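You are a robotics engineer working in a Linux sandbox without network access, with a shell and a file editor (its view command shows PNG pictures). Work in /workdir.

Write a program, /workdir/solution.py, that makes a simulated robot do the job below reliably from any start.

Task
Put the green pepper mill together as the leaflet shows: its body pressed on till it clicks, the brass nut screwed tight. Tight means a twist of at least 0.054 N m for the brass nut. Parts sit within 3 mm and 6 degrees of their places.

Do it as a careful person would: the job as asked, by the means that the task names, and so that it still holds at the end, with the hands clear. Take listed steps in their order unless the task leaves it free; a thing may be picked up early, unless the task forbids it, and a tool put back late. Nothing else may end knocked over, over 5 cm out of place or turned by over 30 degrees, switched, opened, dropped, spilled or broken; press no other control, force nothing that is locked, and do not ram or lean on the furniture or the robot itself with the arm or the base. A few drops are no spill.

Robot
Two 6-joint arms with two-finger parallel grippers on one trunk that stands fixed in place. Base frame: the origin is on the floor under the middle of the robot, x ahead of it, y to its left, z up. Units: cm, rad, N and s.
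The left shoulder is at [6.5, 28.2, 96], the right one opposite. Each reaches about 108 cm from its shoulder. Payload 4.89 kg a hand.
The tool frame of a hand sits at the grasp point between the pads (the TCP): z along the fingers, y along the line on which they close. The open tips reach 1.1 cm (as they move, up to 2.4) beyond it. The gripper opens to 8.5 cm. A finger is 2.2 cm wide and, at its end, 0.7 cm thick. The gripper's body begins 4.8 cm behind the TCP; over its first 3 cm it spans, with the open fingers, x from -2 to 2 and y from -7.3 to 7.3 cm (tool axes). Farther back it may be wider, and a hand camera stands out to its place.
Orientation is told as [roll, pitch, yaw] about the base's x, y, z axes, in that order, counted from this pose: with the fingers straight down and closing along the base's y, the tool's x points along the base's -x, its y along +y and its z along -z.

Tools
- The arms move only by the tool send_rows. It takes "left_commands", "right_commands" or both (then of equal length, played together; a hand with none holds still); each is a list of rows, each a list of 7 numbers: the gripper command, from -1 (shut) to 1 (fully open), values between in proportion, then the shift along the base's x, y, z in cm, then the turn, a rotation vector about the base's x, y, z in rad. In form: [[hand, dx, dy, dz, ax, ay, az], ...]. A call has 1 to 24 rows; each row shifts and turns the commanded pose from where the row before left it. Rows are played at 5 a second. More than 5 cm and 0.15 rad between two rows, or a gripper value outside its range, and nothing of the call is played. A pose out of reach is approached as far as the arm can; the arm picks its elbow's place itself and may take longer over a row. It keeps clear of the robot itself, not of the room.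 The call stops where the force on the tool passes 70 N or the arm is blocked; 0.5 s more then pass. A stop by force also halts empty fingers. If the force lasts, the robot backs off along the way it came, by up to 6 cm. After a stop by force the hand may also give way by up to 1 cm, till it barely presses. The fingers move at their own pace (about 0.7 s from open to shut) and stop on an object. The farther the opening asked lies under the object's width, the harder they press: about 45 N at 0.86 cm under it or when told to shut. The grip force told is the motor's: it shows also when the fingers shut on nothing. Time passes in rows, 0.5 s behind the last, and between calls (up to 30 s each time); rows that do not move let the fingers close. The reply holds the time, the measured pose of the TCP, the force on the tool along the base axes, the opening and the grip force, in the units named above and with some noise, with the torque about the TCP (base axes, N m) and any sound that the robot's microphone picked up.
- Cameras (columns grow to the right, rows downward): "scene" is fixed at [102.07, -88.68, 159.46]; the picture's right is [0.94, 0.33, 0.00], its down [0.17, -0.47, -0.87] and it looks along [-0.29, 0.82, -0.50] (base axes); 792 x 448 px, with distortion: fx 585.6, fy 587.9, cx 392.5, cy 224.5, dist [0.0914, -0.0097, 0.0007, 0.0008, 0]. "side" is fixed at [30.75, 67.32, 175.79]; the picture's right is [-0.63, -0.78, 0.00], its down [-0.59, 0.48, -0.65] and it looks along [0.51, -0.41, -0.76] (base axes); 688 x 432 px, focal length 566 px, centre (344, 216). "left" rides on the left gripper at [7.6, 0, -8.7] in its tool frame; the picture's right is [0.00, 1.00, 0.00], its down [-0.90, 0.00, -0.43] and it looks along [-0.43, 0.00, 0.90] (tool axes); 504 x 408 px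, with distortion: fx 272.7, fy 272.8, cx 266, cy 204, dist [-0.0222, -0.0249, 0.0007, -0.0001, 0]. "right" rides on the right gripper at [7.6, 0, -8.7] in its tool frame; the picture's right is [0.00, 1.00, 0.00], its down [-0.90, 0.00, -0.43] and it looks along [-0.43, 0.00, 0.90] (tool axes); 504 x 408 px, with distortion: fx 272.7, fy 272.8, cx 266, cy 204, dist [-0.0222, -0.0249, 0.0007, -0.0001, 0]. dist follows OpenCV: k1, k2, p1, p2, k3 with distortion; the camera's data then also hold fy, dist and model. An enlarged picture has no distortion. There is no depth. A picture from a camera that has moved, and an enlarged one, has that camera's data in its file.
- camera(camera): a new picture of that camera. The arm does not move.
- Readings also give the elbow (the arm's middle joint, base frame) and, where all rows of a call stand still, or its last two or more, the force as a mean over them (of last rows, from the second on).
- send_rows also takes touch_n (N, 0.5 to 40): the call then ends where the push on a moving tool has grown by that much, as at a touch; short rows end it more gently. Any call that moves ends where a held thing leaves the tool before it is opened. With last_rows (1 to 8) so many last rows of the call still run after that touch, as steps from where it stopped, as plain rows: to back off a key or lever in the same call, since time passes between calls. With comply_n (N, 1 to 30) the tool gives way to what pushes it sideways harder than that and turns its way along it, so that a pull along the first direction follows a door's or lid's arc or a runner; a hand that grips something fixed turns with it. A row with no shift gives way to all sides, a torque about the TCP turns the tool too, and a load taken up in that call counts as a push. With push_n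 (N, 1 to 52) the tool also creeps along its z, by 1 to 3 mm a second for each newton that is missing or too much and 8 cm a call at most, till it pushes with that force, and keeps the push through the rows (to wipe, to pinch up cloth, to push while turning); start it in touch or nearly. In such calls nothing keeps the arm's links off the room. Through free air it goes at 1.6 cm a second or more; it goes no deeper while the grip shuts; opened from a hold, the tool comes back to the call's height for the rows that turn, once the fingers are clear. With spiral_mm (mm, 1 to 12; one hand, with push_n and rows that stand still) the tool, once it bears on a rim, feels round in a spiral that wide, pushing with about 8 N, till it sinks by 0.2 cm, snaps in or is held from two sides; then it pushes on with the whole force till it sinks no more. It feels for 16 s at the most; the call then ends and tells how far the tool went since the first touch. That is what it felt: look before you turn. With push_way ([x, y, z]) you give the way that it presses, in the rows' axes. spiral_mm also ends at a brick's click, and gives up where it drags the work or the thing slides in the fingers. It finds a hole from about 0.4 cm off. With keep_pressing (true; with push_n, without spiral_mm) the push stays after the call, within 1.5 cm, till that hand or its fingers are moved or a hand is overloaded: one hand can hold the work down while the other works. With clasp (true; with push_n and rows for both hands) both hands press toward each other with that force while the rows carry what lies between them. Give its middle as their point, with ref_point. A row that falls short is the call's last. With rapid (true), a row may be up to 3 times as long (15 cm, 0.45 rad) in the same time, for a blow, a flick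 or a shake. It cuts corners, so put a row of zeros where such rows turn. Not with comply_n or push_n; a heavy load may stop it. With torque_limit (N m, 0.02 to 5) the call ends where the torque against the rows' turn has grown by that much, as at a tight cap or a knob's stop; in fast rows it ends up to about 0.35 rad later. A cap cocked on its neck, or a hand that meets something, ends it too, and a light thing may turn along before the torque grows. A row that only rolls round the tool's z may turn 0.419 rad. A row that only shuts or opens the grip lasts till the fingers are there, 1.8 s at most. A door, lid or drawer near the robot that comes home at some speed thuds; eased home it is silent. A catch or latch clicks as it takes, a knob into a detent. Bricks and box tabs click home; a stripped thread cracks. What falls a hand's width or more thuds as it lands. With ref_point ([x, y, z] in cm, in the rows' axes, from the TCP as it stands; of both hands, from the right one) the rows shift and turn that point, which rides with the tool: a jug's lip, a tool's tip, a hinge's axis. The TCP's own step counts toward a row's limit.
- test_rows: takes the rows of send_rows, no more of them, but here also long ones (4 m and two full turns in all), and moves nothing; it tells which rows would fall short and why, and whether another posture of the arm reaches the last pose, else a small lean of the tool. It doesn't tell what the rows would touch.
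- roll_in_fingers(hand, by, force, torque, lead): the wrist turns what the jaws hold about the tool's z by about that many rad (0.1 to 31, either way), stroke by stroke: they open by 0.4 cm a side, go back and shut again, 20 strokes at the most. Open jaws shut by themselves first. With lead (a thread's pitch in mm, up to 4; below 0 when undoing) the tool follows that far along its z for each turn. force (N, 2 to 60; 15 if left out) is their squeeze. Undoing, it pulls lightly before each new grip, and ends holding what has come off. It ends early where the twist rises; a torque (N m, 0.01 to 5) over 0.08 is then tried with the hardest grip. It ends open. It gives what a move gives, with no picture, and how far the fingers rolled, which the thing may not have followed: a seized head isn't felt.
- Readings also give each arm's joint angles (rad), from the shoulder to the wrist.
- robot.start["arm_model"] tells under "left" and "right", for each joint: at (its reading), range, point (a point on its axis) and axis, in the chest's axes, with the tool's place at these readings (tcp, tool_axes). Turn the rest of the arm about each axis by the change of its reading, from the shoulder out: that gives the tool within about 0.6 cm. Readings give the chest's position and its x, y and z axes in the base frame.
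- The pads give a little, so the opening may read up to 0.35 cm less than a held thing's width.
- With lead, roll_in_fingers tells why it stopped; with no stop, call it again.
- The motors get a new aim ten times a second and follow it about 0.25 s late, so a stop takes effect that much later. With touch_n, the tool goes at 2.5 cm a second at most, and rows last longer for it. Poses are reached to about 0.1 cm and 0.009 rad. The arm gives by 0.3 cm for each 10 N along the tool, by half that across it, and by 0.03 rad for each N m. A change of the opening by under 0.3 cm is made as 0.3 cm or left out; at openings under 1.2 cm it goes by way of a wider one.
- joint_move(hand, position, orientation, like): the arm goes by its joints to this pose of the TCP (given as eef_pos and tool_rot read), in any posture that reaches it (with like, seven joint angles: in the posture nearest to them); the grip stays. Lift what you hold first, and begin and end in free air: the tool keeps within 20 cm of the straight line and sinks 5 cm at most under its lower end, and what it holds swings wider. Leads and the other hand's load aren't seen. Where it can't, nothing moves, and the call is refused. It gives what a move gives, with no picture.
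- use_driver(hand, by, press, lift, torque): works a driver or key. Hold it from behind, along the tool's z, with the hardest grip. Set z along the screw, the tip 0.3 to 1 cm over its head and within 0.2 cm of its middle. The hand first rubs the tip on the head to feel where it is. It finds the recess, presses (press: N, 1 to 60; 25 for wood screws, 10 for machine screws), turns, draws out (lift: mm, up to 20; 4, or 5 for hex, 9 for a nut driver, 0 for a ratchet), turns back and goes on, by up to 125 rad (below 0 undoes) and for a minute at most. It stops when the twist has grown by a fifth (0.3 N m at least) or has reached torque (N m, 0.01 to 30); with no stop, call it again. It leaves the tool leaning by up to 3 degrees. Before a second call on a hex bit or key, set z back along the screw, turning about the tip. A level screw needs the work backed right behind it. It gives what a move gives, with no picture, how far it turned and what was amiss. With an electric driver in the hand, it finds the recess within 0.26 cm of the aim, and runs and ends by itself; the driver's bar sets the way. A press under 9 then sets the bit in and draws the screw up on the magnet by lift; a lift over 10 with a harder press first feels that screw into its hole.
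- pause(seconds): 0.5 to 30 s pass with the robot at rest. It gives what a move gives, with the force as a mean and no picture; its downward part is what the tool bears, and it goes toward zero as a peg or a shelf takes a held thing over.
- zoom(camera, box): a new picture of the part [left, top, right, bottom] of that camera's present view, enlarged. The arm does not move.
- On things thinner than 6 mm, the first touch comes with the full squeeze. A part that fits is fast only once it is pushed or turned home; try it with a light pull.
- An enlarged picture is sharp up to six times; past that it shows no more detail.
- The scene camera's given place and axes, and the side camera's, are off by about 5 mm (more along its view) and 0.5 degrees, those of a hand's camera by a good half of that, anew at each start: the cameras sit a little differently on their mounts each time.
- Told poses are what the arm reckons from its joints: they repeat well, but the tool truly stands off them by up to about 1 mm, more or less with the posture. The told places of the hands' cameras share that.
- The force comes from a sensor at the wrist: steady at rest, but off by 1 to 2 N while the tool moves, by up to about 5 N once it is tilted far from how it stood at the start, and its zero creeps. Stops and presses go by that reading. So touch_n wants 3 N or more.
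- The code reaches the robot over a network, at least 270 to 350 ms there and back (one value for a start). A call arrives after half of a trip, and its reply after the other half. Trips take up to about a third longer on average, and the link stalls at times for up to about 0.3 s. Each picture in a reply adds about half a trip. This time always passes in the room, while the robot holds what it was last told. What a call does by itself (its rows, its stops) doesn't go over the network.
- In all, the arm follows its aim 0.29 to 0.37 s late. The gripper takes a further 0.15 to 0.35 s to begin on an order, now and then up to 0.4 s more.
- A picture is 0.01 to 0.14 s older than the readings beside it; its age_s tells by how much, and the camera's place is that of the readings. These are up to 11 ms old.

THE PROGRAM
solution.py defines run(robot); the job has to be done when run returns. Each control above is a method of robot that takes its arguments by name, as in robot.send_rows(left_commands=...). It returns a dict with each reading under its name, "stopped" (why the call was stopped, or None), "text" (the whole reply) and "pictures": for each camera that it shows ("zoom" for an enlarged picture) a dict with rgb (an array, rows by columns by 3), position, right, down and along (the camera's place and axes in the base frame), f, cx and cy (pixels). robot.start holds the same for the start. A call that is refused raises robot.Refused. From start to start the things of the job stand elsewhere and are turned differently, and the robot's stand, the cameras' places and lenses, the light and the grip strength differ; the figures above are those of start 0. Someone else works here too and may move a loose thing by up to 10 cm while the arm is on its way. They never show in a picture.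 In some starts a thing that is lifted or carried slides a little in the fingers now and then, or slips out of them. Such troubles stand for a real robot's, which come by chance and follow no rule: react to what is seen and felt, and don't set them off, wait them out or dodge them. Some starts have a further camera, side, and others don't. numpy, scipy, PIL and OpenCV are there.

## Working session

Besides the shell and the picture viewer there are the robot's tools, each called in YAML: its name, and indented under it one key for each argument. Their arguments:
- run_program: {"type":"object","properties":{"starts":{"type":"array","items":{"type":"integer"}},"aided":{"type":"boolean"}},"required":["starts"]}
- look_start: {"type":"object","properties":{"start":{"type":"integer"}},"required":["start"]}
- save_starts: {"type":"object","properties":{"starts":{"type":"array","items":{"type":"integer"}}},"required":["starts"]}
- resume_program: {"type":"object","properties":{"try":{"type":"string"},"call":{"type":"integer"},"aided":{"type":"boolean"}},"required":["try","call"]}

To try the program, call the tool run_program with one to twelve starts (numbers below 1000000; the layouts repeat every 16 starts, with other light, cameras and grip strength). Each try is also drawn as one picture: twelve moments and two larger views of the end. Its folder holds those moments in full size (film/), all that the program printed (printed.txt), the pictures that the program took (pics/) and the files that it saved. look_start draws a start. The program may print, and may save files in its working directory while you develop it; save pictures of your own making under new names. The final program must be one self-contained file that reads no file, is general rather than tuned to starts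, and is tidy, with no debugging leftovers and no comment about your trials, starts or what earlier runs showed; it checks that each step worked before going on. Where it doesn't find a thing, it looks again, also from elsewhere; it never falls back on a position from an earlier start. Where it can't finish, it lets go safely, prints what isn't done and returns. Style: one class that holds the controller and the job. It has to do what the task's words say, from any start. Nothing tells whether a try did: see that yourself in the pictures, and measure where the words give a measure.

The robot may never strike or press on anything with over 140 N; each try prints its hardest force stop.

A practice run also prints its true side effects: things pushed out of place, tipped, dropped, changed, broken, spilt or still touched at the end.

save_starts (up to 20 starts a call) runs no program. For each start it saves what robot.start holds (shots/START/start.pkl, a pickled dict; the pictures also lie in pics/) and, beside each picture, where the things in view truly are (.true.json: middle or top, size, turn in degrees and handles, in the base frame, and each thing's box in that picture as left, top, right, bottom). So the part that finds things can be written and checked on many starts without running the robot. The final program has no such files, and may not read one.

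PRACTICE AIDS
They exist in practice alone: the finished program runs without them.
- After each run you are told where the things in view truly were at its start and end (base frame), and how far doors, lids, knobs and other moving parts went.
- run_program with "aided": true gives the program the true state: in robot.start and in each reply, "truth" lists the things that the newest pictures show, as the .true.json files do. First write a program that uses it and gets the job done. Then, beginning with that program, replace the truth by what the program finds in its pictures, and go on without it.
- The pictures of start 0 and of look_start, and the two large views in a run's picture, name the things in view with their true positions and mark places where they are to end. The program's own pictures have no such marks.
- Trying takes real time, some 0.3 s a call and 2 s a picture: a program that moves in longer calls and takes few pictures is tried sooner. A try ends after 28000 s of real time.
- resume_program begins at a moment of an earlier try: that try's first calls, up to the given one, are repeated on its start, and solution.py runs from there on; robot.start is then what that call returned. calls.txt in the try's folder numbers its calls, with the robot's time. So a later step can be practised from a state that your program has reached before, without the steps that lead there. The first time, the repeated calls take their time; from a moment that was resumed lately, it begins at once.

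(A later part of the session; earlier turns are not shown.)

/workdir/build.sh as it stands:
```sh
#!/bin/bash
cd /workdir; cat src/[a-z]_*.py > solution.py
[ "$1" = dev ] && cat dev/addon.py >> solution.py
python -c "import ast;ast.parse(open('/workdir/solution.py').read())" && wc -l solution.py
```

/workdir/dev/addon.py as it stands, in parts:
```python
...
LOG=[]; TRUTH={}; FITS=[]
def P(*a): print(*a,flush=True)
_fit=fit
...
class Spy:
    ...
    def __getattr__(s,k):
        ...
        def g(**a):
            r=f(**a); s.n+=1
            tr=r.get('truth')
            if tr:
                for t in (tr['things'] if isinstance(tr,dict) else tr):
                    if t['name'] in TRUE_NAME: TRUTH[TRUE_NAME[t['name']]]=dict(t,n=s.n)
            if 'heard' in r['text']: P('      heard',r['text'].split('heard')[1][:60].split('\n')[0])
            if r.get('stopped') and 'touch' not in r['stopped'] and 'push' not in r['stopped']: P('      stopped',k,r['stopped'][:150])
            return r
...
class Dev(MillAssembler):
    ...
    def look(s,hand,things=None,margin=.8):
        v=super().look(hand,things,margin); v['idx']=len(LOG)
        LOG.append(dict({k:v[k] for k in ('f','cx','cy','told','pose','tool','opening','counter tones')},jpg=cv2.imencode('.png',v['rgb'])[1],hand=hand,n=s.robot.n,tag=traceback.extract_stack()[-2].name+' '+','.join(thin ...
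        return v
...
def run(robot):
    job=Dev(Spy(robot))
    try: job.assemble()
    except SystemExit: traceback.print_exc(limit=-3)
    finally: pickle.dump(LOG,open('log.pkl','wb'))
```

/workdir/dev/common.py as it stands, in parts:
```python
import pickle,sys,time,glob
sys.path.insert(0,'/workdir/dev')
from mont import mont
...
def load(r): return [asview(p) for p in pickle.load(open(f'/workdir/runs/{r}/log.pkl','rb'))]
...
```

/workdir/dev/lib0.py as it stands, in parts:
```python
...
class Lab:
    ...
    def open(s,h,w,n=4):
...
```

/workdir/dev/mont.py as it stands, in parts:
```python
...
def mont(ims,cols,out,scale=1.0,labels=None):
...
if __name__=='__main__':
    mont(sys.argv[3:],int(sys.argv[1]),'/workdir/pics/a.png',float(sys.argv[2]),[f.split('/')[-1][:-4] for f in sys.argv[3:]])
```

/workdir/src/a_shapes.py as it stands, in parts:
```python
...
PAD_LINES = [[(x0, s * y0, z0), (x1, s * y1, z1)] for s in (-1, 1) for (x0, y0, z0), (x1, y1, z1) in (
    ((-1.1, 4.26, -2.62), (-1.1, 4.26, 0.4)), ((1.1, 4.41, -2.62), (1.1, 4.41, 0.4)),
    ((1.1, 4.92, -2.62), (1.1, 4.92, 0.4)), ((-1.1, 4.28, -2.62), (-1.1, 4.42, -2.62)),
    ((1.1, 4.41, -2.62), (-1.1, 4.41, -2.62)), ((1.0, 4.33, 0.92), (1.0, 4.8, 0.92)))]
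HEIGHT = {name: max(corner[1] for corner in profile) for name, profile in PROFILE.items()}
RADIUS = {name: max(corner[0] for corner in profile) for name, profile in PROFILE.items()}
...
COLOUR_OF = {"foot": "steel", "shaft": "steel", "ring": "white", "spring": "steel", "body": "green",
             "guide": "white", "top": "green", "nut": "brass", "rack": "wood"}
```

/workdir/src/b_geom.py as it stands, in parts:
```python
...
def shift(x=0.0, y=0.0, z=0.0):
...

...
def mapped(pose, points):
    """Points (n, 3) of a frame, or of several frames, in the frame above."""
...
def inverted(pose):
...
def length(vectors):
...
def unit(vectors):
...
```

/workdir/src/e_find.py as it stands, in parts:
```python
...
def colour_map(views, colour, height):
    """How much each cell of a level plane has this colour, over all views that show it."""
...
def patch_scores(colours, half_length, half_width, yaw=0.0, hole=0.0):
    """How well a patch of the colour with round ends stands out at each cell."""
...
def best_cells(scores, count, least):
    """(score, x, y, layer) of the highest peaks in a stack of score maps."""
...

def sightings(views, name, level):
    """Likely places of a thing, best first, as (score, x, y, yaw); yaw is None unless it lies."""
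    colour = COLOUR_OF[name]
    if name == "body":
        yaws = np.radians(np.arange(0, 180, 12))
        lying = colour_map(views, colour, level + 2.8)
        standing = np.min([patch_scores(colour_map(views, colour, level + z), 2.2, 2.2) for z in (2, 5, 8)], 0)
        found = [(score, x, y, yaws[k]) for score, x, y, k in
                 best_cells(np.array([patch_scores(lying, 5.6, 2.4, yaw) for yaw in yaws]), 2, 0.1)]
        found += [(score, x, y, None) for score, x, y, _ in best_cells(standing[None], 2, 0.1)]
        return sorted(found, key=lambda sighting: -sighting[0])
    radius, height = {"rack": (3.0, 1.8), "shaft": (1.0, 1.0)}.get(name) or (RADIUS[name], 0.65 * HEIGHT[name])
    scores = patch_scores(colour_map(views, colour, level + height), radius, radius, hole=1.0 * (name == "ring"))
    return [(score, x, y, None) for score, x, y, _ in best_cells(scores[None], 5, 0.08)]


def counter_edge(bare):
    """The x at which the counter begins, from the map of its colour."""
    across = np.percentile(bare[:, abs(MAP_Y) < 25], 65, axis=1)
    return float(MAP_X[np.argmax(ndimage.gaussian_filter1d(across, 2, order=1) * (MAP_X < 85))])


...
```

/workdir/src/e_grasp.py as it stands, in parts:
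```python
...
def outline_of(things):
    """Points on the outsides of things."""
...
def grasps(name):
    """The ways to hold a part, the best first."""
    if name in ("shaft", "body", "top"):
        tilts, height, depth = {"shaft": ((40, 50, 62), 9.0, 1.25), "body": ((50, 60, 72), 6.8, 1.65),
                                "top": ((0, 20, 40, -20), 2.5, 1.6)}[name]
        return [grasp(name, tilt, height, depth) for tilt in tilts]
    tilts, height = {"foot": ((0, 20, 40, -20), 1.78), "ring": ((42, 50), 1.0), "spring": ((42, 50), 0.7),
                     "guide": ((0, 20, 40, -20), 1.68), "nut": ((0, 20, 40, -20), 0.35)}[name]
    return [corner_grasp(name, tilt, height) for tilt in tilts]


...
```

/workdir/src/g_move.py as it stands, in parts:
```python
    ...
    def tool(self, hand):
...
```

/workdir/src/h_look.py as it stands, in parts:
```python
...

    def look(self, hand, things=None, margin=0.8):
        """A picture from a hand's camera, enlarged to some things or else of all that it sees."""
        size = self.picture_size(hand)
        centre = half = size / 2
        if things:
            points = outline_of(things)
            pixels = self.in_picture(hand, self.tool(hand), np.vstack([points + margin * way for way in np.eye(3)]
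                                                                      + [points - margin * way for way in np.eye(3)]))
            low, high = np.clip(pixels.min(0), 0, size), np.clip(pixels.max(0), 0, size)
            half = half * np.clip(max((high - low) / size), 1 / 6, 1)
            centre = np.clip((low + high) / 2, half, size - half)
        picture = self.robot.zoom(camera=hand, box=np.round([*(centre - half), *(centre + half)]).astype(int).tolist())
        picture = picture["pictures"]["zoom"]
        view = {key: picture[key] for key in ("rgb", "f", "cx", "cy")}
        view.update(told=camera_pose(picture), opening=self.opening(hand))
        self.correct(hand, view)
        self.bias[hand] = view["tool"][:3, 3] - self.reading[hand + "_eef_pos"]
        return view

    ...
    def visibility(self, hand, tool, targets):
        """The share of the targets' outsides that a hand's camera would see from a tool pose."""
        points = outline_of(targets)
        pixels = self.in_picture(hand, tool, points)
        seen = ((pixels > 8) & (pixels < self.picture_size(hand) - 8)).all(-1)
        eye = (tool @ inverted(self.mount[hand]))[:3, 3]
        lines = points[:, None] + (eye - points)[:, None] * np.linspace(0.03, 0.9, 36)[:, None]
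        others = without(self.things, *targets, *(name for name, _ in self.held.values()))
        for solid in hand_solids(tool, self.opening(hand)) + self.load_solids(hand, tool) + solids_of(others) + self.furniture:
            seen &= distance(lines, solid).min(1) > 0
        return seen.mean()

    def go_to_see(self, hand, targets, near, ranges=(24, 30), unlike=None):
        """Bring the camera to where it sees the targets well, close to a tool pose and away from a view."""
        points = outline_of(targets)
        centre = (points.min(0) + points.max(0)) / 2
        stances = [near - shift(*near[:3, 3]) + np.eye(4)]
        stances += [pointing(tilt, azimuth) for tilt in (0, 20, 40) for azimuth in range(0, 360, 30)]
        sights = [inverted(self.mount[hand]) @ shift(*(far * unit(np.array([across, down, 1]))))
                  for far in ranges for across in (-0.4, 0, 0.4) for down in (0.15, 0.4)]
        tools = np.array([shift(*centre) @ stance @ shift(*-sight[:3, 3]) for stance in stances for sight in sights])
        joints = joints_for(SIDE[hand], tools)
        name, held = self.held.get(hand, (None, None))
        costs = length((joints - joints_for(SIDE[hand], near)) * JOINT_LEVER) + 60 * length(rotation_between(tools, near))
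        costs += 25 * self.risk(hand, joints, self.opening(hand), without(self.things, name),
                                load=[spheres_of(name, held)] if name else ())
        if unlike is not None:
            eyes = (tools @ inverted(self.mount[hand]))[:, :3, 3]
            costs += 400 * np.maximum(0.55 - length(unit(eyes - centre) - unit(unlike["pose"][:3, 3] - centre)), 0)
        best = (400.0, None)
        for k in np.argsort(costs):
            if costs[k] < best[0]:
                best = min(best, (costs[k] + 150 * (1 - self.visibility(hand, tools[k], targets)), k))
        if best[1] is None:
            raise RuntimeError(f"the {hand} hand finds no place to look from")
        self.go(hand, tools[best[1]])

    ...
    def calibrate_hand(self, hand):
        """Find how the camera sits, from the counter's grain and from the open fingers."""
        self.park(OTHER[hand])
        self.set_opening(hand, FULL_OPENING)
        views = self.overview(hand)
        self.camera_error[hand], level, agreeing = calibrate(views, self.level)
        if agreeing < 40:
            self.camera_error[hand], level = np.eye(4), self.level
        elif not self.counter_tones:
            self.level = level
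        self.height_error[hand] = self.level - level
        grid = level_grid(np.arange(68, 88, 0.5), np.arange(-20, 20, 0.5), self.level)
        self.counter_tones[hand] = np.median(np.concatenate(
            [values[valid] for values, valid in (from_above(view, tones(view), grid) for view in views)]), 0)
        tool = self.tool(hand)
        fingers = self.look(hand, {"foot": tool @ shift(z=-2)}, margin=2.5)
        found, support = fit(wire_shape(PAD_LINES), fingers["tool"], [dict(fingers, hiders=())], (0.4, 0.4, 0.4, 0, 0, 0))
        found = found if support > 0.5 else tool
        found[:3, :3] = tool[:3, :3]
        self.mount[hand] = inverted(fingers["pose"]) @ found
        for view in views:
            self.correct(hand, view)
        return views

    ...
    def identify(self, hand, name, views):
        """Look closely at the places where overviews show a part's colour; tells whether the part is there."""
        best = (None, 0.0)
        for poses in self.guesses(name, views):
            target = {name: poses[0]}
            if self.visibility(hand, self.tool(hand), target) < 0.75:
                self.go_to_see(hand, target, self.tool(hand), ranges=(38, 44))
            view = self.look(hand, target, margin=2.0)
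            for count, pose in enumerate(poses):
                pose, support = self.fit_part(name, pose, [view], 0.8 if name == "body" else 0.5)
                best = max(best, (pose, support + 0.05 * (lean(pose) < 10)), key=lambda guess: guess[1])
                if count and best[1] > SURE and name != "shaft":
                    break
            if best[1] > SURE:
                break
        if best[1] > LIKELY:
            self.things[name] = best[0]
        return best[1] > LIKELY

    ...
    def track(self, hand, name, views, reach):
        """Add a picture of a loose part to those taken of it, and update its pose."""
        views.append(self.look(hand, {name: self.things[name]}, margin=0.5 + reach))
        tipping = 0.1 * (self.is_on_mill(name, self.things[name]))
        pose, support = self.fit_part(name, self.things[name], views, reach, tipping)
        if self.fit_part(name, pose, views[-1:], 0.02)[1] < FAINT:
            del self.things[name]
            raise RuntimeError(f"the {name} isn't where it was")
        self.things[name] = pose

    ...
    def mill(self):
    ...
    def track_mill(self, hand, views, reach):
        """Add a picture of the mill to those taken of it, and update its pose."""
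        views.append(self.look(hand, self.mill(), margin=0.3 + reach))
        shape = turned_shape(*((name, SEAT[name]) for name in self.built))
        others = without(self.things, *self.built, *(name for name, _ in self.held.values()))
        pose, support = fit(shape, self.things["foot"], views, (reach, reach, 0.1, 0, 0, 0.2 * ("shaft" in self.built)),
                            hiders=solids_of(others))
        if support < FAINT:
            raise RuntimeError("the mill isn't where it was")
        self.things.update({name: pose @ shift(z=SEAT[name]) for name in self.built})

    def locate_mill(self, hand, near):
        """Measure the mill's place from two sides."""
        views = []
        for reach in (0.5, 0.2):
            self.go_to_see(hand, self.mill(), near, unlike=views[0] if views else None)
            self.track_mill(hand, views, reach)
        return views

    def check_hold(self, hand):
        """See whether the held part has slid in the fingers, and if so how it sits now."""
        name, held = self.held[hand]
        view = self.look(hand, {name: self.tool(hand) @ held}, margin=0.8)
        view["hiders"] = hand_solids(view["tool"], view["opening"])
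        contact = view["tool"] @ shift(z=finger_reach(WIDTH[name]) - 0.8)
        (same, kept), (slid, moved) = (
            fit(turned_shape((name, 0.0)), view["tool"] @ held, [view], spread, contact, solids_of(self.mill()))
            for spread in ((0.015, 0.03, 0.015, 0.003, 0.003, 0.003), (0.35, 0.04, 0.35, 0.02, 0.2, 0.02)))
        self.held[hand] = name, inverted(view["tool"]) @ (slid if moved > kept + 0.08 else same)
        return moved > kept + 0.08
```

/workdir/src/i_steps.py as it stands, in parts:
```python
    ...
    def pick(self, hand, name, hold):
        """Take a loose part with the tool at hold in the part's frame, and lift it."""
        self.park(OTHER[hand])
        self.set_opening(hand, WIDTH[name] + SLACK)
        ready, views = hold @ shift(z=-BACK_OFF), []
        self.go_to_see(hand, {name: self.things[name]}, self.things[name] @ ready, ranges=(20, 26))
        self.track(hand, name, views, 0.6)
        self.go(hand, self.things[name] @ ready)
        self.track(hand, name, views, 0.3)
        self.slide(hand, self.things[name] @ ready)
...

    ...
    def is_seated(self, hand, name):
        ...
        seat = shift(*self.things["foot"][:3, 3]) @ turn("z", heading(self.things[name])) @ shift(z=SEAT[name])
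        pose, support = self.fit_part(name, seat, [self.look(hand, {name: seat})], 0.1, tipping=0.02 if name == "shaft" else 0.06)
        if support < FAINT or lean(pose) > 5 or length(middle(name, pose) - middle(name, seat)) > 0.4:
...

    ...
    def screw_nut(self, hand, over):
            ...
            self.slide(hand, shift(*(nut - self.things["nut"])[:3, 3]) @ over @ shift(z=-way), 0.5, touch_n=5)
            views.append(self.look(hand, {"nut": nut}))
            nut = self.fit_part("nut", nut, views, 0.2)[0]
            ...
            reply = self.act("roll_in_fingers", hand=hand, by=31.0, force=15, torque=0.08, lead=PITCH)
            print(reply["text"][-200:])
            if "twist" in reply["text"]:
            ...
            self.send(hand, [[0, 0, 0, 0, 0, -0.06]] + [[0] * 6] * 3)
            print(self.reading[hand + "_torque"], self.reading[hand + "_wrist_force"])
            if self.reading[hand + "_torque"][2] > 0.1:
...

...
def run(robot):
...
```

```bash
cd /workdir && python - <<'EOF'
s=open('src/e_find.py').read()
a=s.index('def sightings'); b=s.index('def counter_edge')
s=s[:a]+'''def upright_sightings(views, name, level):
    radius, heights = {"rack": (3.0, [1.8]), "body": (2.2, [2, 5, 8])}.get(name) or (RADIUS[name], [0.65 * HEIGHT[name]])
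    scores = [patch_scores(colour_map(views, COLOUR_OF[name], level + height), radius, radius, hole=1.0 * (name == "ring"))
              for height in heights]
    return [(score, x, y, None) for score, x, y, _ in best_cells(np.min(scores, 0)[None], 5, 0.08)]


def sightings(views, name, level):
    """Likely places of a thing, best first, as (score, x, y, yaw); yaw is None unless it is long and lies."""
    found = upright_sightings(views, "rack" if name == "shaft" else name, level)
    if name not in ("body", "shaft"):
        return found
    half_width, step = (2.4, 12) if name == "body" else (0.4, 3)
    yaws = np.radians(np.arange(0, 180, step))
    colours = colour_map(views, COLOUR_OF[name], level + half_width + 0.3)
    scores = np.array([patch_scores(colours, HEIGHT[name] / 2, half_width, yaw) for yaw in yaws])
    lying = [(score, x, y, yaws[k]) for score, x, y, k in best_cells(scores, 2, 0.1)]
    return sorted(found[:2] + lying, key=lambda sighting: -sighting[0])


'''+s[b:]
open('src/e_find.py','w').write(s)
s=open('dev/addon.py').read()
s=s.replace("def P(*a): print(*a,flush=True)","DBG=open('dbg.txt','w')\ndef P(*a): print(*a,file=DBG,flush=True)\n_print=print\ndef print(*a,**k):\n    _print(*a,**k)\n    if not k: _print(*a,file=DBG,flush=True)")
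s=s.replace("except SystemExit: traceback.print_exc(limit=-3)","except SystemExit: pass")
open('dev/addon.py','w').write(s)
s=open('src/i_steps.py').read()
s=s.replace('print(reply["text"][-200:])','P(reply["text"][-200:])').replace('print(self.reading[hand + "_torque"]','P(self.reading[hand + "_torque"]')
open('src/i_steps.py','w').write(s)
EOF
cat > dev/show.py <<'EOF'
# usage: show.py run idx [idx...]  -> pics/a.png with fitted edges
import sys,pickle,cv2,numpy as np
sys.path.insert(0,'/workdir/dev'); from mont import mont
a=sys.argv[1:]; ims=[]; lab=[]; raw=False
for x in a:
    if x=='raw': raw=True; continue
    if not x.replace('-','').isdigit(): L=pickle.load(open(f'/workdir/runs/{x}/log.pkl','rb')); run=x; continue
    e=L[int(x)]; im=(255*(cv2.imdecode(e['jpg'],1)/255.)**.75).astype(np.uint8)
    for c,r in e.get('edge',()) if not raw else (): cv2.circle(im,(int(c*16),int(r*16)),16,(255,0,0),-1,cv2.LINE_AA,4)
    ims.append(im); lab.append(f"{run[4:]} #{x} {e['hand'][0]} {e['tag'][:26]} {e.get('support',0):.2f}")
n=len(ims); mont(ims,min(n,3) if n<7 else 4,'/workdir/pics/a.png',1 if n<7 else .75,lab)
EOF
./build.sh dev
```

```text
1505 solution.py
```

run_program:
  starts: [1,10]
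  aided: true

```text
start 1: the program ran to its end; ended at 136 s after 79 calls; force stops 0; side effects: gm shaft is still touched; picture: runs/018_start1/film.png
truly, at the start (base frame, cm): mill foot middle [71.3, 0.0, 91.3], turned -156.0 degrees; mill shaft middle [75.5, -10.0, 99.7], turned -90.0 degrees; grinding ring middle [73.6, -17.8, 90.9], turned -76.0 degrees; mill spring middle [64.6, -3.7, 91.2], turned -131.0 degrees; shaft guide middle [61.8, -9.8, 91.3], turned 154.0 degrees; green mill top middle [72.0, 11.0, 92.2], turned -32.0 degrees; green mill body middle [56.5, 17.5, 92.7], turned -53.0 degrees; brass nut middle [60.1, -16.7, 90.8], turned -128.0 degrees; dish cloth middle [66.7, -33.2, 90.1], its own corners [[54.6, -20.8, 90.3], [54.1, -44.5, 90.1], [78.0, -45.1, 90.1], [78.5, -21.4, 90.1]], 100% lying open; shaft rack middle [75.5, -10.0, 90.9], turned -90.0 degrees; leaflet middle [65.2, 46.9, 103.3], turned -88.0 degrees
truly, at the end (base frame, cm): mill foot middle [71.3, 0.0, 91.3], turned -156.0 degrees; mill shaft middle [71.1, -0.1, 100.9], turned -75.0 degrees; grinding ring middle [73.6, -17.8, 90.9], turned -76.0 degrees; mill spring middle [64.6, -3.7, 91.2], turned -131.0 degrees; shaft guide middle [61.8, -9.8, 91.3], turned 154.0 degrees; green mill top middle [72.0, 11.0, 92.2], turned -32.0 degrees; green mill body middle [56.5, 17.5, 92.7], turned -53.0 degrees; brass nut middle [60.1, -16.7, 90.8], turned -128.0 degrees; shaft rack middle [75.5, -10.0, 90.9], turned -90.0 degrees; frying pan middle [96.0, 11.0, 94.3], turned -102.0 degrees; dish cloth middle [66.7, -33.2, 90.1], its own corners [[54.6, -20.8, 90.3], [54.1, -44.5, 90.1], [78.0, -45.1, 90.1], [78.5, -21.4, 90.1]], 100% lying open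; oven glove middle [90.1, -33.9, 91.4], turned -85.0 degrees; leaflet middle [65.2, 46.9, 103.3], turned -88.0 degrees
truly, parts that move: salt mill nut turns from 0 (shut) to 180 (open) degrees: 0 at the start, 0 to 0 on the way, 0 at the end; salt mill head turns from 0 (shut) to 360 (open) degrees: 0 at the start, 0 to 0 on the way, 0 at the end; kitchen scale tare button slides from 0 (shut) to 2 (open) mm: -0 at the start, -0 to -0 on the way, -0 at the end
Trouble: the shaft stays 1.0 cm above its seat.

start 10: the program ran to its end; ended at 232 s after 140 calls; force stops 0; side effects: gm spring is still touched; picture: runs/018_start10/film.png
truly, at the start (base frame, cm): mill foot middle [63.8, -3.9, 91.3], turned 6.0 degrees; mill shaft middle [79.4, -3.7, 99.7], turned -109.0 degrees; grinding ring middle [62.1, 15.1, 90.9], turned 112.0 degrees; mill spring middle [66.5, -18.5, 91.2], turned 66.0 degrees; shaft guide middle [64.1, 3.9, 91.3], turned 87.0 degrees; green mill top middle [71.9, 13.9, 92.2], turned 121.0 degrees; green mill body middle [80.0, 14.0, 95.6], turned -90.0 degrees; brass nut middle [74.1, 5.2, 90.8], turned -17.0 degrees; leaflet middle [71.4, 42.8, 103.3], turned -88.0 degrees; shaft rack middle [79.4, -3.7, 90.9], turned -109.0 degrees; salt mill nut middle [98.0, 39.0, 108.4], turned to 0.0 degrees (shut 0.0, open 180.0); salt mill head middle [98.0, 39.0, 105.2], turned to 0.0 degrees (shut 0.0, open 360.0)
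truly, at the end (base frame, cm): mill foot middle [63.8, -3.9, 91.3], turned 6.0 degrees; mill shaft middle [63.8, -3.9, 99.6], turned -150.0 degrees; grinding ring middle [63.7, -3.9, 92.5], turned 110.0 degrees; mill spring middle [63.2, -4.3, 110.2], turned 82.0 degrees; shaft guide middle [64.1, 3.9, 91.3], turned 87.0 degrees; green mill top middle [71.9, 13.9, 92.2], turned 121.0 degrees; green mill body middle [80.0, 14.0, 95.6], turned -90.0 degrees; brass nut middle [74.1, 5.2, 90.8], turned -17.0 degrees; shaft rack middle [79.4, -3.7, 90.9], turned -109.0 degrees; dish cloth middle [71.7, -33.2, 90.1], its own corners [[59.6, -20.8, 90.3], [59.1, -44.5, 90.1], [83.0, -45.1, 90.1], [83.5, -21.4, 90.1]], 100% lying open; leaflet middle [71.3, 44.0, 103.3], turned -87.0 degrees
truly, parts that move: salt mill nut turns from 0 (shut) to 180 (open) degrees: 0 at the start, 0 to 0 on the way, 0 at the end; salt mill head turns from 0 (shut) to 360 (open) degrees: 0 at the start, 0 to 0 on the way, 0 at the end
Trouble: the spring stays 15.1 cm above its seat.
```

```bash
cd /workdir && cat runs/018_start1/dbg.txt | tail -n +10; cat runs/018_start10/dbg.txt | tail -n +10
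```

```text
[36|65] == place_foot
[36|65] == add shaft
[36|65] pick shaft right tilt 40 world 40 [ 74.64 -10.03 100.87]
    track #20 [0.61 0.57] err[-0.36 -0.16  0.28] lean 0/0
    track #21 [0.54 0.48] err[-0.32 -0.15  0.25] lean 0/0
    track #22 [0.52 0.48] err[-0.31 -0.16  0.24] lean 0/0
    hold #23 [0.45 0.49]  [-0.   -0.01  0.  ] 0.1 err[-0.31 -0.12  0.16] lean 0/0
    opening 0.6 30.5
    hold #24 [0.51 0.52]  [-0.  0.  0.] 0.1 err[-0.29 -0.12  0.23] lean 0/0
    mill #25 [0.84] moved [-0.09 -0.05 -0.02] err[-0.18 -0.17  0.14] lean 0/0
    mill #26 [0.81] moved [ 0.05  0.   -0.03] err[-0.12 -0.16  0.11] lean 0/0
    hold #27 [0.35 0.53] SLID [-0.03  0.01  0.55] 2.0 err[ 0.08 -0.13  0.21] lean 2/0
      stopped send_rows stopped in row 7 (right hand): the force on the tool changed by as much as was asked; the commanded pose now lies on the row's line, as far along as t
   [62|114] lowered, short 1.09 [0.3, 3.0, 0.0] [71.18 -0.16 90.67]
    hold #28 [0.59 0.59]  [ 0. -0.  0.] 0.1 err[ 0.01 -0.06  0.12] lean 0/2
      stopped send_rows stopped in row 5 (right hand): the force on the tool changed by as much as was asked; the commanded pose now lies on the row's line, as far along as t
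   [65|118] lowered, short 1.02 [-0.2, 2.2, -0.4] [71.18 -0.16 90.67]
    hold #29 [0.6 0.6]  [0. 0. 0.] 0.0 err[ 0.   -0.06  0.19] lean 0/2
      stopped send_rows stopped in row 6 (right hand): the force on the tool changed by as much as was asked; the commanded pose now lies on the row's line, as far along as t
   [68|122] lowered, short 1.05 [0.6, 2.2, -1.2] [71.27 -0.14 90.67]
    hold #30 [0.59 0.59]  [ 0.  0. -0.] 0.0 err[-0.   -0.05  0.17] lean 0/2
      stopped send_rows stopped in row 6 (right hand): the force on the tool changed by as much as was asked; the commanded pose now lies on the row's line, as far along as t
   [71|126] lowered, short 0.97 [-0.9, 2.6, 0.0] [71.08 -0.19 90.67]
    hold #31 [0.59 0.59]  [ 0.  0. -0.] 0.0 err[ 0.   -0.05  0.17] lean 0/2
      stopped send_rows stopped in row 8 (right hand): the force on the tool changed by as much as was asked; the commanded pose now lies on the row's line, as far along as t
   [74|130] lowered, short 0.94 [0.3, 2.3, -1.4] [71.15 -0.07 90.67]
    hold #32 [0.58 0.6 ]  [0. 0. 0.] 0.0 err[ 0.07 -0.06  0.16] lean 0/2
      stopped send_rows stopped in row 6 (right hand): the force on the tool changed by as much as was asked; the commanded pose now lies on the row's line, as far along as t
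   [77|134] lowered, short 0.98 [-1.0, 1.5, 0.0] [71.2  -0.26 90.67]
    hold #33 [0.6  0.61]  [0. 0. 0.] 0.0 err[ 0.09 -0.09  0.15] lean 0/2
Trouble: the shaft stays 1.0 cm above its seat.
[42|71] == place_foot
[42|71] == add shaft
[42|71] pick shaft right tilt 40 world 40 [ 79.16  -4.5  100.72]
    track #23 [0.41 0.41] err[ 0.16 -0.24  0.19] lean 0/0
    track #24 [0.46 0.56] err[ 0.2  -0.22  0.16] lean 0/0
    track #25 [0.47 0.5 ] err[ 0.2  -0.22  0.15] lean 0/0
    hold #26 [0.49 0.52]  [-0.01 -0.01 -0.  ] 0.0 err[ 0.17 -0.23  0.05] lean 0/0
    opening 0.59 36.8
    hold #27 [0.56 0.59]  [-0.01 -0.   -0.  ] 0.0 err[ 0.17 -0.23  0.16] lean 0/0
    mill #28 [0.8] moved [ 0.03 -0.08 -0.08] err[ 0.08 -0.17  0.17] lean 0/0
    mill #29 [0.78] moved [ 0.14  0.03 -0.04] err[ 0.22 -0.14  0.13] lean 0/0
    hold #30 [0.41 0.52] SLID [0.3  0.01 0.02] 2.3 err[-0.1  -0.28  0.12] lean 2/0
      stopped send_rows stopped in row 16 (right hand): the force on the tool changed by as much as was asked; the commanded pose now lies on the row's line, as far along as 
   [69|125] lowered, short 0.05 [-0.9, -0.4, 0.6] [64.02 -4.04 90.69]
   [72|128] seated shaft True #31 [0.71] err[ 0.22 -0.14  0.09] lean 0/0
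[72|128] == add ring
[72|128] pick ring right tilt 42 world 42 [61.5  14.68 93.69]
    track #32 [0.87 0.87] err[ 0.19 -0.07  0.16] lean 0/0
    track #33 [0.88 0.91] err[ 0.12 -0.12  0.18] lean 0/0
    track #34 [0.84 0.82] err[ 0.13 -0.11  0.17] lean 0/0
    hold #35 [0.8 0.8]  [ 0.01 -0.    0.01] 0.1 err[ 0.16 -0.09  0.13] lean 0/0
    opening 3.56 38.1
    hold #36 [0.72 0.77]  [-0. -0.  0.] 0.0 err[ 0.14 -0.08  0.11] lean 0/0
    mill #37 [0.46] moved [-0.1  -0.03  0.07] err[ 0.12 -0.16  0.2 ] lean 0/0
    mill #38 [0.45] moved [ 0.   -0.   -0.02] err[ 0.12 -0.16  0.18] lean 0/0
    hold #39 [0.68 0.67]  [ 0.01 -0.    0.  ] 0.0 err[ 0.18 -0.17  0.13] lean 0/0
      stopped send_rows stopped in row 14 (right hand): the force on the tool changed by as much as was asked; the commanded pose now lies on the row's line, as far along as 
   [98|176] lowered, short -0.06 [-0.9, -0.7, 0.0] [63.92 -4.06 91.78]
   [101|180] seated ring True #40 [0.94] err[ 0.22 -0.16  0.18] lean 0/0
[101|180] == add spring
[101|180] pick spring right tilt 42 world 42 [ 66.12 -18.82  93.26]
    track #41 [0.69 0.7 ] err[0.83 0.01 0.07] lean 0/0
    track #42 [0.62 0.79] err[0.87 0.02 0.06] lean 0/0
    track #43 [0.63 0.66] err[ 0.76 -0.03 -0.08] lean 0/0
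    hold #44 [0.74 0.69]  [ 0.   -0.01  0.  ] 0.0 err[ 0.8   0.01 -0.07] lean 0/0
    opening 1.49 38.1
    hold #45 [0.72 0.78]  [-0.01  0.   -0.01] 0.0 err[ 0.75  0.01 -0.05] lean 0/0
    mill #46 [0.47] moved [-0.03 -0.01 -0.01] err[ 0.09 -0.17  0.18] lean 0/0
    mill #47 [0.45] moved [0.01 0.   0.  ] err[ 0.1  -0.17  0.18] lean 0/0
    hold #48 [0.73 0.79]  [-0.   -0.01 -0.  ] 0.0 err[0.68 0.21 0.01] lean 0/1
      stopped send_rows stopped in row 9 (right hand): the force on the tool changed by as much as was asked; the commanded pose now lies on the row's line, as far along as t
   [123|212] lowered, short 15.14 [-1.2, -0.7, 0.6] [63.9  -4.07 93.38]
    hold #49 [0.74 0.76]  [ 0. -0.  0.] 0.0 err[ 0.72  0.14 -0.07] lean 0/0
      stopped send_rows stopped in row 6 (right hand): the force on the tool changed by as much as was asked; the commanded pose now lies on the row's line, as far along as t
   [126|216] lowered, short 15.12 [-1.2, -0.9, -0.4] [63.9  -4.07 93.38]
    hold #50 [0.7  0.78]  [-0.  0. -0.] 0.0 err[ 0.71  0.14 -0.06] lean 0/0
      stopped send_rows stopped in row 6 (right hand): the force on the tool changed by as much as was asked; the commanded pose now lies on the row's line, as far along as t
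   [129|219] lowered, short 15.15 [-0.9, -1.0, 0.1] [64.   -4.04 93.38]
    hold #51 [0.74 0.78]  [-0.  0. -0.] 0.0 err[ 0.71  0.18 -0.07] lean 0/0
      stopped send_rows stopped in row 6 (right hand): the force on the tool changed by as much as was asked; the commanded pose now lies on the row's line, as far along as t
   [132|223] lowered, short 15.13 [-1.1, -0.6, 0.0] [63.81 -4.1  93.38]
    hold #52 [0.74 0.73]  [-0. -0. -0.] 0.0 err[ 0.66  0.17 -0.1 ] lean 0/1
      stopped send_rows stopped in row 6 (right hand): the force on the tool changed by as much as was asked; the commanded pose now lies on the row's line, as far along as t
   [135|227] lowered, short 15.13 [-1.6, -0.4, 0.1] [63.87 -3.97 93.38]
    hold #53 [0.74 0.74]  [-0.    0.01 -0.  ] 0.0 err[ 0.63  0.16 -0.09] lean 0/1
      stopped send_rows stopped in row 6 (right hand): the force on the tool changed by as much as was asked; the commanded pose now lies on the row's line, as far along as t
   [138|230] lowered, short 15.11 [-1.1, -0.4, 0.1] [63.93 -4.17 93.38]
    hold #54 [0.72 0.77]  [ 0.   -0.01 -0.  ] 0.0 err[ 0.72  0.18 -0.09] lean 0/1
Trouble: the spring stays 15.1 cm above its seat.
```

```bash
cd /workdir && python dev/show.py 018_start10 22 41 42 43 44 48 24 27 30 018_start1 24 27 28
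```

```text
(no output)
```

View /workdir/pics/a.png

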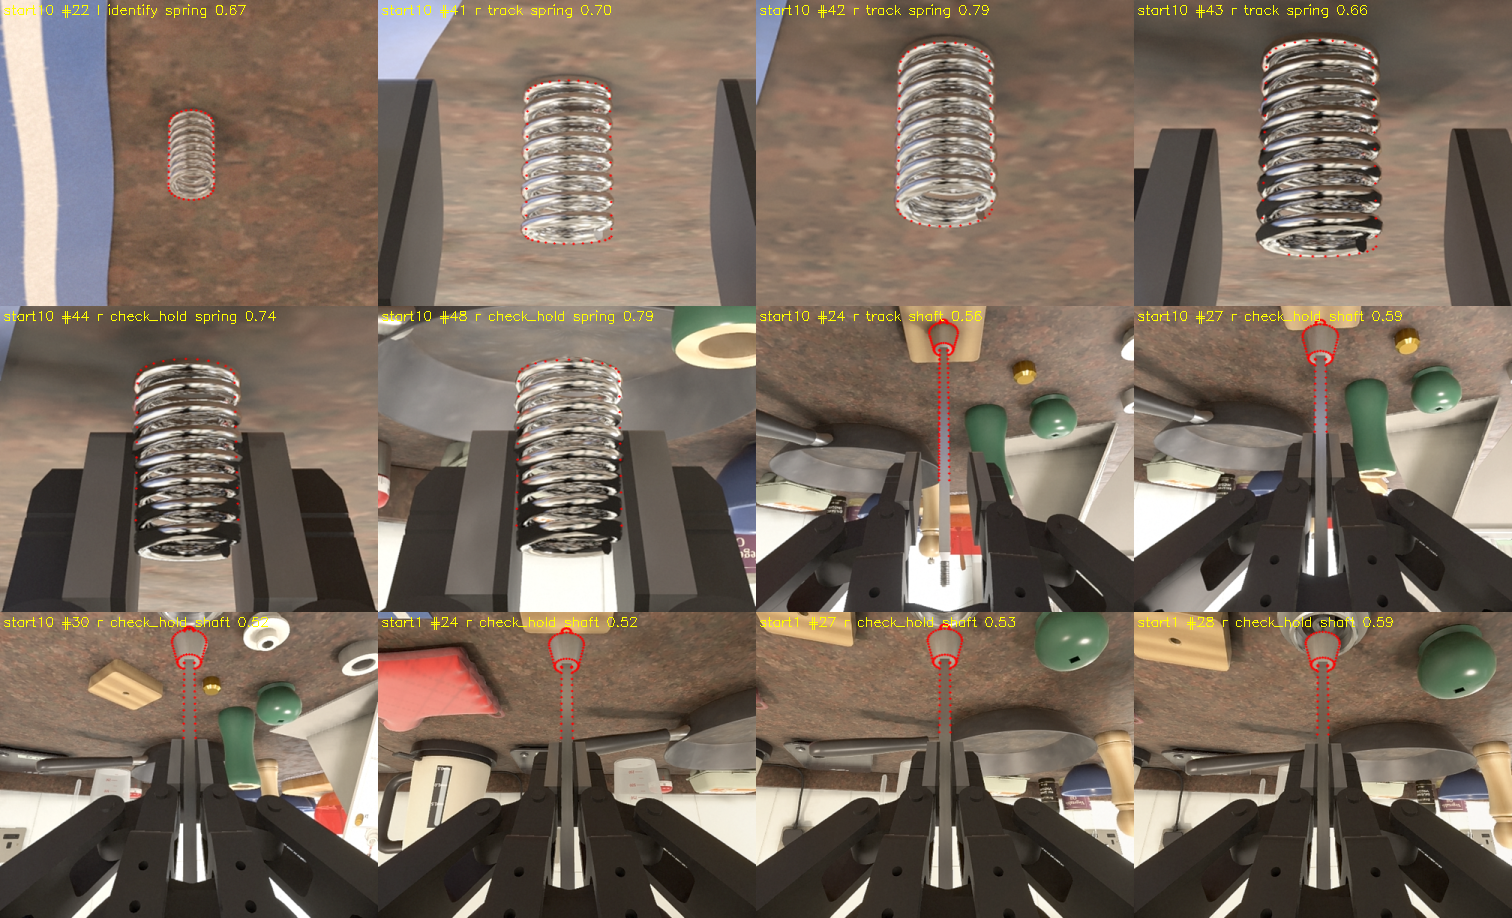

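```bash
cd /workdir && python - <<'EOF'
def sub(f,*pairs):
    s=open(f).read()
    for a,b in pairs:
        assert a in s,(f,a)
        s=s.replace(a,b)
    open(f,'w').write(s)
sub('src/h_look.py',
('''    def look(self, hand, things=None, margin=0.8):
        """A picture from a hand's camera, enlarged to some things or else of all that it sees."""''','''    def eye(self, hand, tools):
        return (tools @ inverted(self.mount[hand]))[..., :3, 3]

    def look(self, hand, points=None, margin=0.8):
        """A picture from a hand's camera, enlarged to some points or else of all that it sees."""'''),
('''        if things:
            points = outline_of(things)
''','''        if points is not None:
'''),
("        eye = (tool @ inverted(self.mount[hand]))[:3, 3]\n        lines = points[:, None] + (eye - points)","        lines = points[:, None] + (self.eye(hand, tool) - points)"),
('''close to a tool pose and away from a view."""''','''close to a tool pose; unlike is one to see them otherwise than."""'''),
('''            eyes = (tools @ inverted(self.mount[hand]))[:, :3, 3]
            costs += 400 * np.maximum(0.55 - length(unit(eyes - centre) - unit(unlike["pose"][:3, 3] - centre)), 0)
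''','''            apart = length(unit(self.eye(hand, tools) - centre) - unit(self.eye(hand, unlike) - centre))
            costs += 400 * np.maximum(0.6 - apart, 0)
'''),
('self.look(hand, {"foot": tool @ shift(z=-2)}, margin=2.5)','self.look(hand, mapped(tool, np.reshape(PAD_LINES, (-1, 3))), margin=0.8)'),
('self.look(hand, target, margin=2.0)','self.look(hand, outline_of(target), margin=2.0)'),
('self.look(hand, {name: self.things[name]}, margin=0.5 + reach)','self.look(hand, outline_of({name: self.things[name]}), margin=0.5 + reach)'),
('self.look(hand, self.mill(), margin','self.look(hand, outline_of(self.mill()), margin'),
('unlike=views[0] if views else None','unlike=views[0]["tool"] if views else None'),
('''        view = self.look(hand, {name: self.tool(hand) @ held}, margin=0.8)
''','''        points = outline_of({name: np.eye(4)}) * [1, 1, min(1, 8 / HEIGHT[name])]
        view = self.look(hand, mapped(self.tool(hand) @ held, points), margin=0.8)
'''),
('''        self.held[hand] = name, inverted(view["tool"]) @ (slid if moved > kept + 0.08 else same)
        return moved > kept + 0.08
''','''        before, after = (mapped(pose, points) - view["pose"][:3, 3] for pose in (same, slid))
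        has_slid = moved > kept + 0.08 and length(np.cross(unit(before), after)).max() > 0.15
        self.held[hand] = name, inverted(view["tool"]) @ (slid if has_slid else same)
        return has_slid
'''))
sub('src/i_steps.py',
("self.things[name] @ ready, ranges=(20, 26))","self.things[name] @ ready, (18, 24), self.things[name] @ hold)"),
('self.look(hand, {name: seat})','self.look(hand, outline_of({name: seat}))'),
('self.look(hand, {"nut": nut})','self.look(hand, outline_of({"nut": nut}))'))
sub('src/e_grasp.py',("((40, 50, 62), 9.0, 1.25)","((40, 50, 62), 7.0, 1.25)"))
sub('dev/addon.py',("""tag=traceback.extract_stack()[-2].name+' '+','.join(things or ())""","tag=traceback.extract_stack()[-2].name"),
("'touch' not in r['stopped'] and 'push' not in r['stopped']","'as much as was asked' not in r['stopped']"))
EOF
cat > dev/sub.py <<'EOF'
def sub(f,*pairs):
    s=open(f).read()
    for a,b in pairs:
        assert a in s,(f,a)
        s=s.replace(a,b)
    open(f,'w').write(s)
EOF
./build.sh dev
```

```text
1509 solution.py
```

run_program:
  starts: [1,10]
  aided: true

```text
start 1: the program ran to its end; ended at 135 s after 79 calls; force stops 0; side effects: gm shaft is still touched; picture: runs/019_start1/film.png
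truly, at the start (base frame, cm): mill foot middle [71.3, 0.0, 91.3], turned -156.0 degrees; mill shaft middle [75.5, -10.0, 99.7], turned -90.0 degrees; grinding ring middle [73.6, -17.8, 90.9], turned -76.0 degrees; mill spring middle [64.6, -3.7, 91.2], turned -131.0 degrees; shaft guide middle [61.8, -9.8, 91.3], turned 154.0 degrees; green mill top middle [72.0, 11.0, 92.2], turned -32.0 degrees; green mill body middle [56.5, 17.5, 92.7], turned -53.0 degrees; brass nut middle [60.1, -16.7, 90.8], turned -128.0 degrees; dish cloth middle [66.7, -33.2, 90.1], its own corners [[54.6, -20.8, 90.3], [54.1, -44.5, 90.1], [78.0, -45.1, 90.1], [78.5, -21.4, 90.1]], 100% lying open; shaft rack middle [75.5, -10.0, 90.9], turned -90.0 degrees; leaflet middle [65.2, 46.9, 103.3], turned -88.0 degrees
truly, at the end (base frame, cm): mill foot middle [71.3, 0.0, 91.3], turned -156.0 degrees; mill shaft middle [71.1, -0.1, 101.0], turned -75.0 degrees; grinding ring middle [73.6, -17.8, 90.9], turned -76.0 degrees; mill spring middle [64.6, -3.7, 91.2], turned -131.0 degrees; shaft guide middle [61.8, -9.8, 91.3], turned 154.0 degrees; green mill top middle [72.0, 11.0, 92.2], turned -32.0 degrees; green mill body middle [56.5, 17.5, 92.7], turned -53.0 degrees; brass nut middle [60.1, -16.7, 90.8], turned -128.0 degrees; shaft rack middle [75.5, -10.0, 90.9], turned -90.0 degrees; frying pan middle [96.0, 11.0, 94.3], turned -102.0 degrees; dish cloth middle [66.7, -33.2, 90.1], its own corners [[54.6, -20.8, 90.3], [54.1, -44.5, 90.1], [78.0, -45.1, 90.1], [78.5, -21.4, 90.1]], 100% lying open; oven glove middle [90.1, -33.9, 91.4], turned -85.0 degrees; leaflet middle [65.2, 46.9, 103.3], turned -88.0 degrees
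truly, parts that move: salt mill nut turns from 0 (shut) to 180 (open) degrees: 0 at the start, 0 to 0 on the way, 0 at the end; salt mill head turns from 0 (shut) to 360 (open) degrees: 0 at the start, 0 to 0 on the way, 0 at the end; kitchen scale tare button slides from 0 (shut) to 2 (open) mm: -0 at the start, -0 to -0 on the way, -0 at the end; kettle switch turns from 0 (shut) to 14 (open) degrees: 0 at the start, 0 to 0 on the way, 0 at the end
Trouble: the shaft stays 1.1 cm above its seat.

start 10: the program ran to its end; ended at 692 s after 286 calls; force stops 0; side effects: none; picture: runs/019_start10/film.png
truly, at the start (base frame, cm): mill foot middle [63.8, -3.9, 91.3], turned 6.0 degrees; mill shaft middle [79.4, -3.7, 99.7], turned -109.0 degrees; grinding ring middle [62.1, 15.1, 90.9], turned 112.0 degrees; mill spring middle [66.5, -18.5, 91.2], turned 66.0 degrees; shaft guide middle [64.1, 3.9, 91.3], turned 87.0 degrees; green mill top middle [71.9, 13.9, 92.2], turned 121.0 degrees; green mill body middle [80.0, 14.0, 95.6], turned -90.0 degrees; brass nut middle [74.1, 5.2, 90.8], turned -17.0 degrees; leaflet middle [71.4, 42.8, 103.3], turned -88.0 degrees; shaft rack middle [79.4, -3.7, 90.9], turned -109.0 degrees; salt mill nut middle [98.0, 39.0, 108.4], turned to 0.0 degrees (shut 0.0, open 180.0); salt mill head middle [98.0, 39.0, 105.2], turned to 0.0 degrees (shut 0.0, open 360.0)
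truly, at the end (base frame, cm): mill foot middle [63.8, -3.9, 91.3], turned 6.0 degrees; mill shaft middle [63.8, -4.0, 99.6], turned -152.0 degrees; grinding ring middle [63.7, -3.9, 92.5], turned 111.0 degrees; mill spring middle [63.7, -4.0, 94.4], turned 79.0 degrees; shaft guide middle [63.8, -4.0, 102.9], turned 146.0 degrees; green mill top middle [63.9, -4.0, 105.3], turned 34.0 degrees; green mill body middle [63.8, -3.9, 97.2], turned -151.0 degrees; brass nut middle [63.8, -4.0, 108.3], turned 175.0 degrees; leaflet middle [71.4, 43.8, 103.3], turned -87.0 degrees
truly, parts that move: salt mill nut turns from 0 (shut) to 180 (open) degrees: 0 at the start, 0 to 0 on the way, 0 at the end; salt mill head turns from 0 (shut) to 360 (open) degrees: 0 at the start, 0 to 0 on the way, 0 at the end
```

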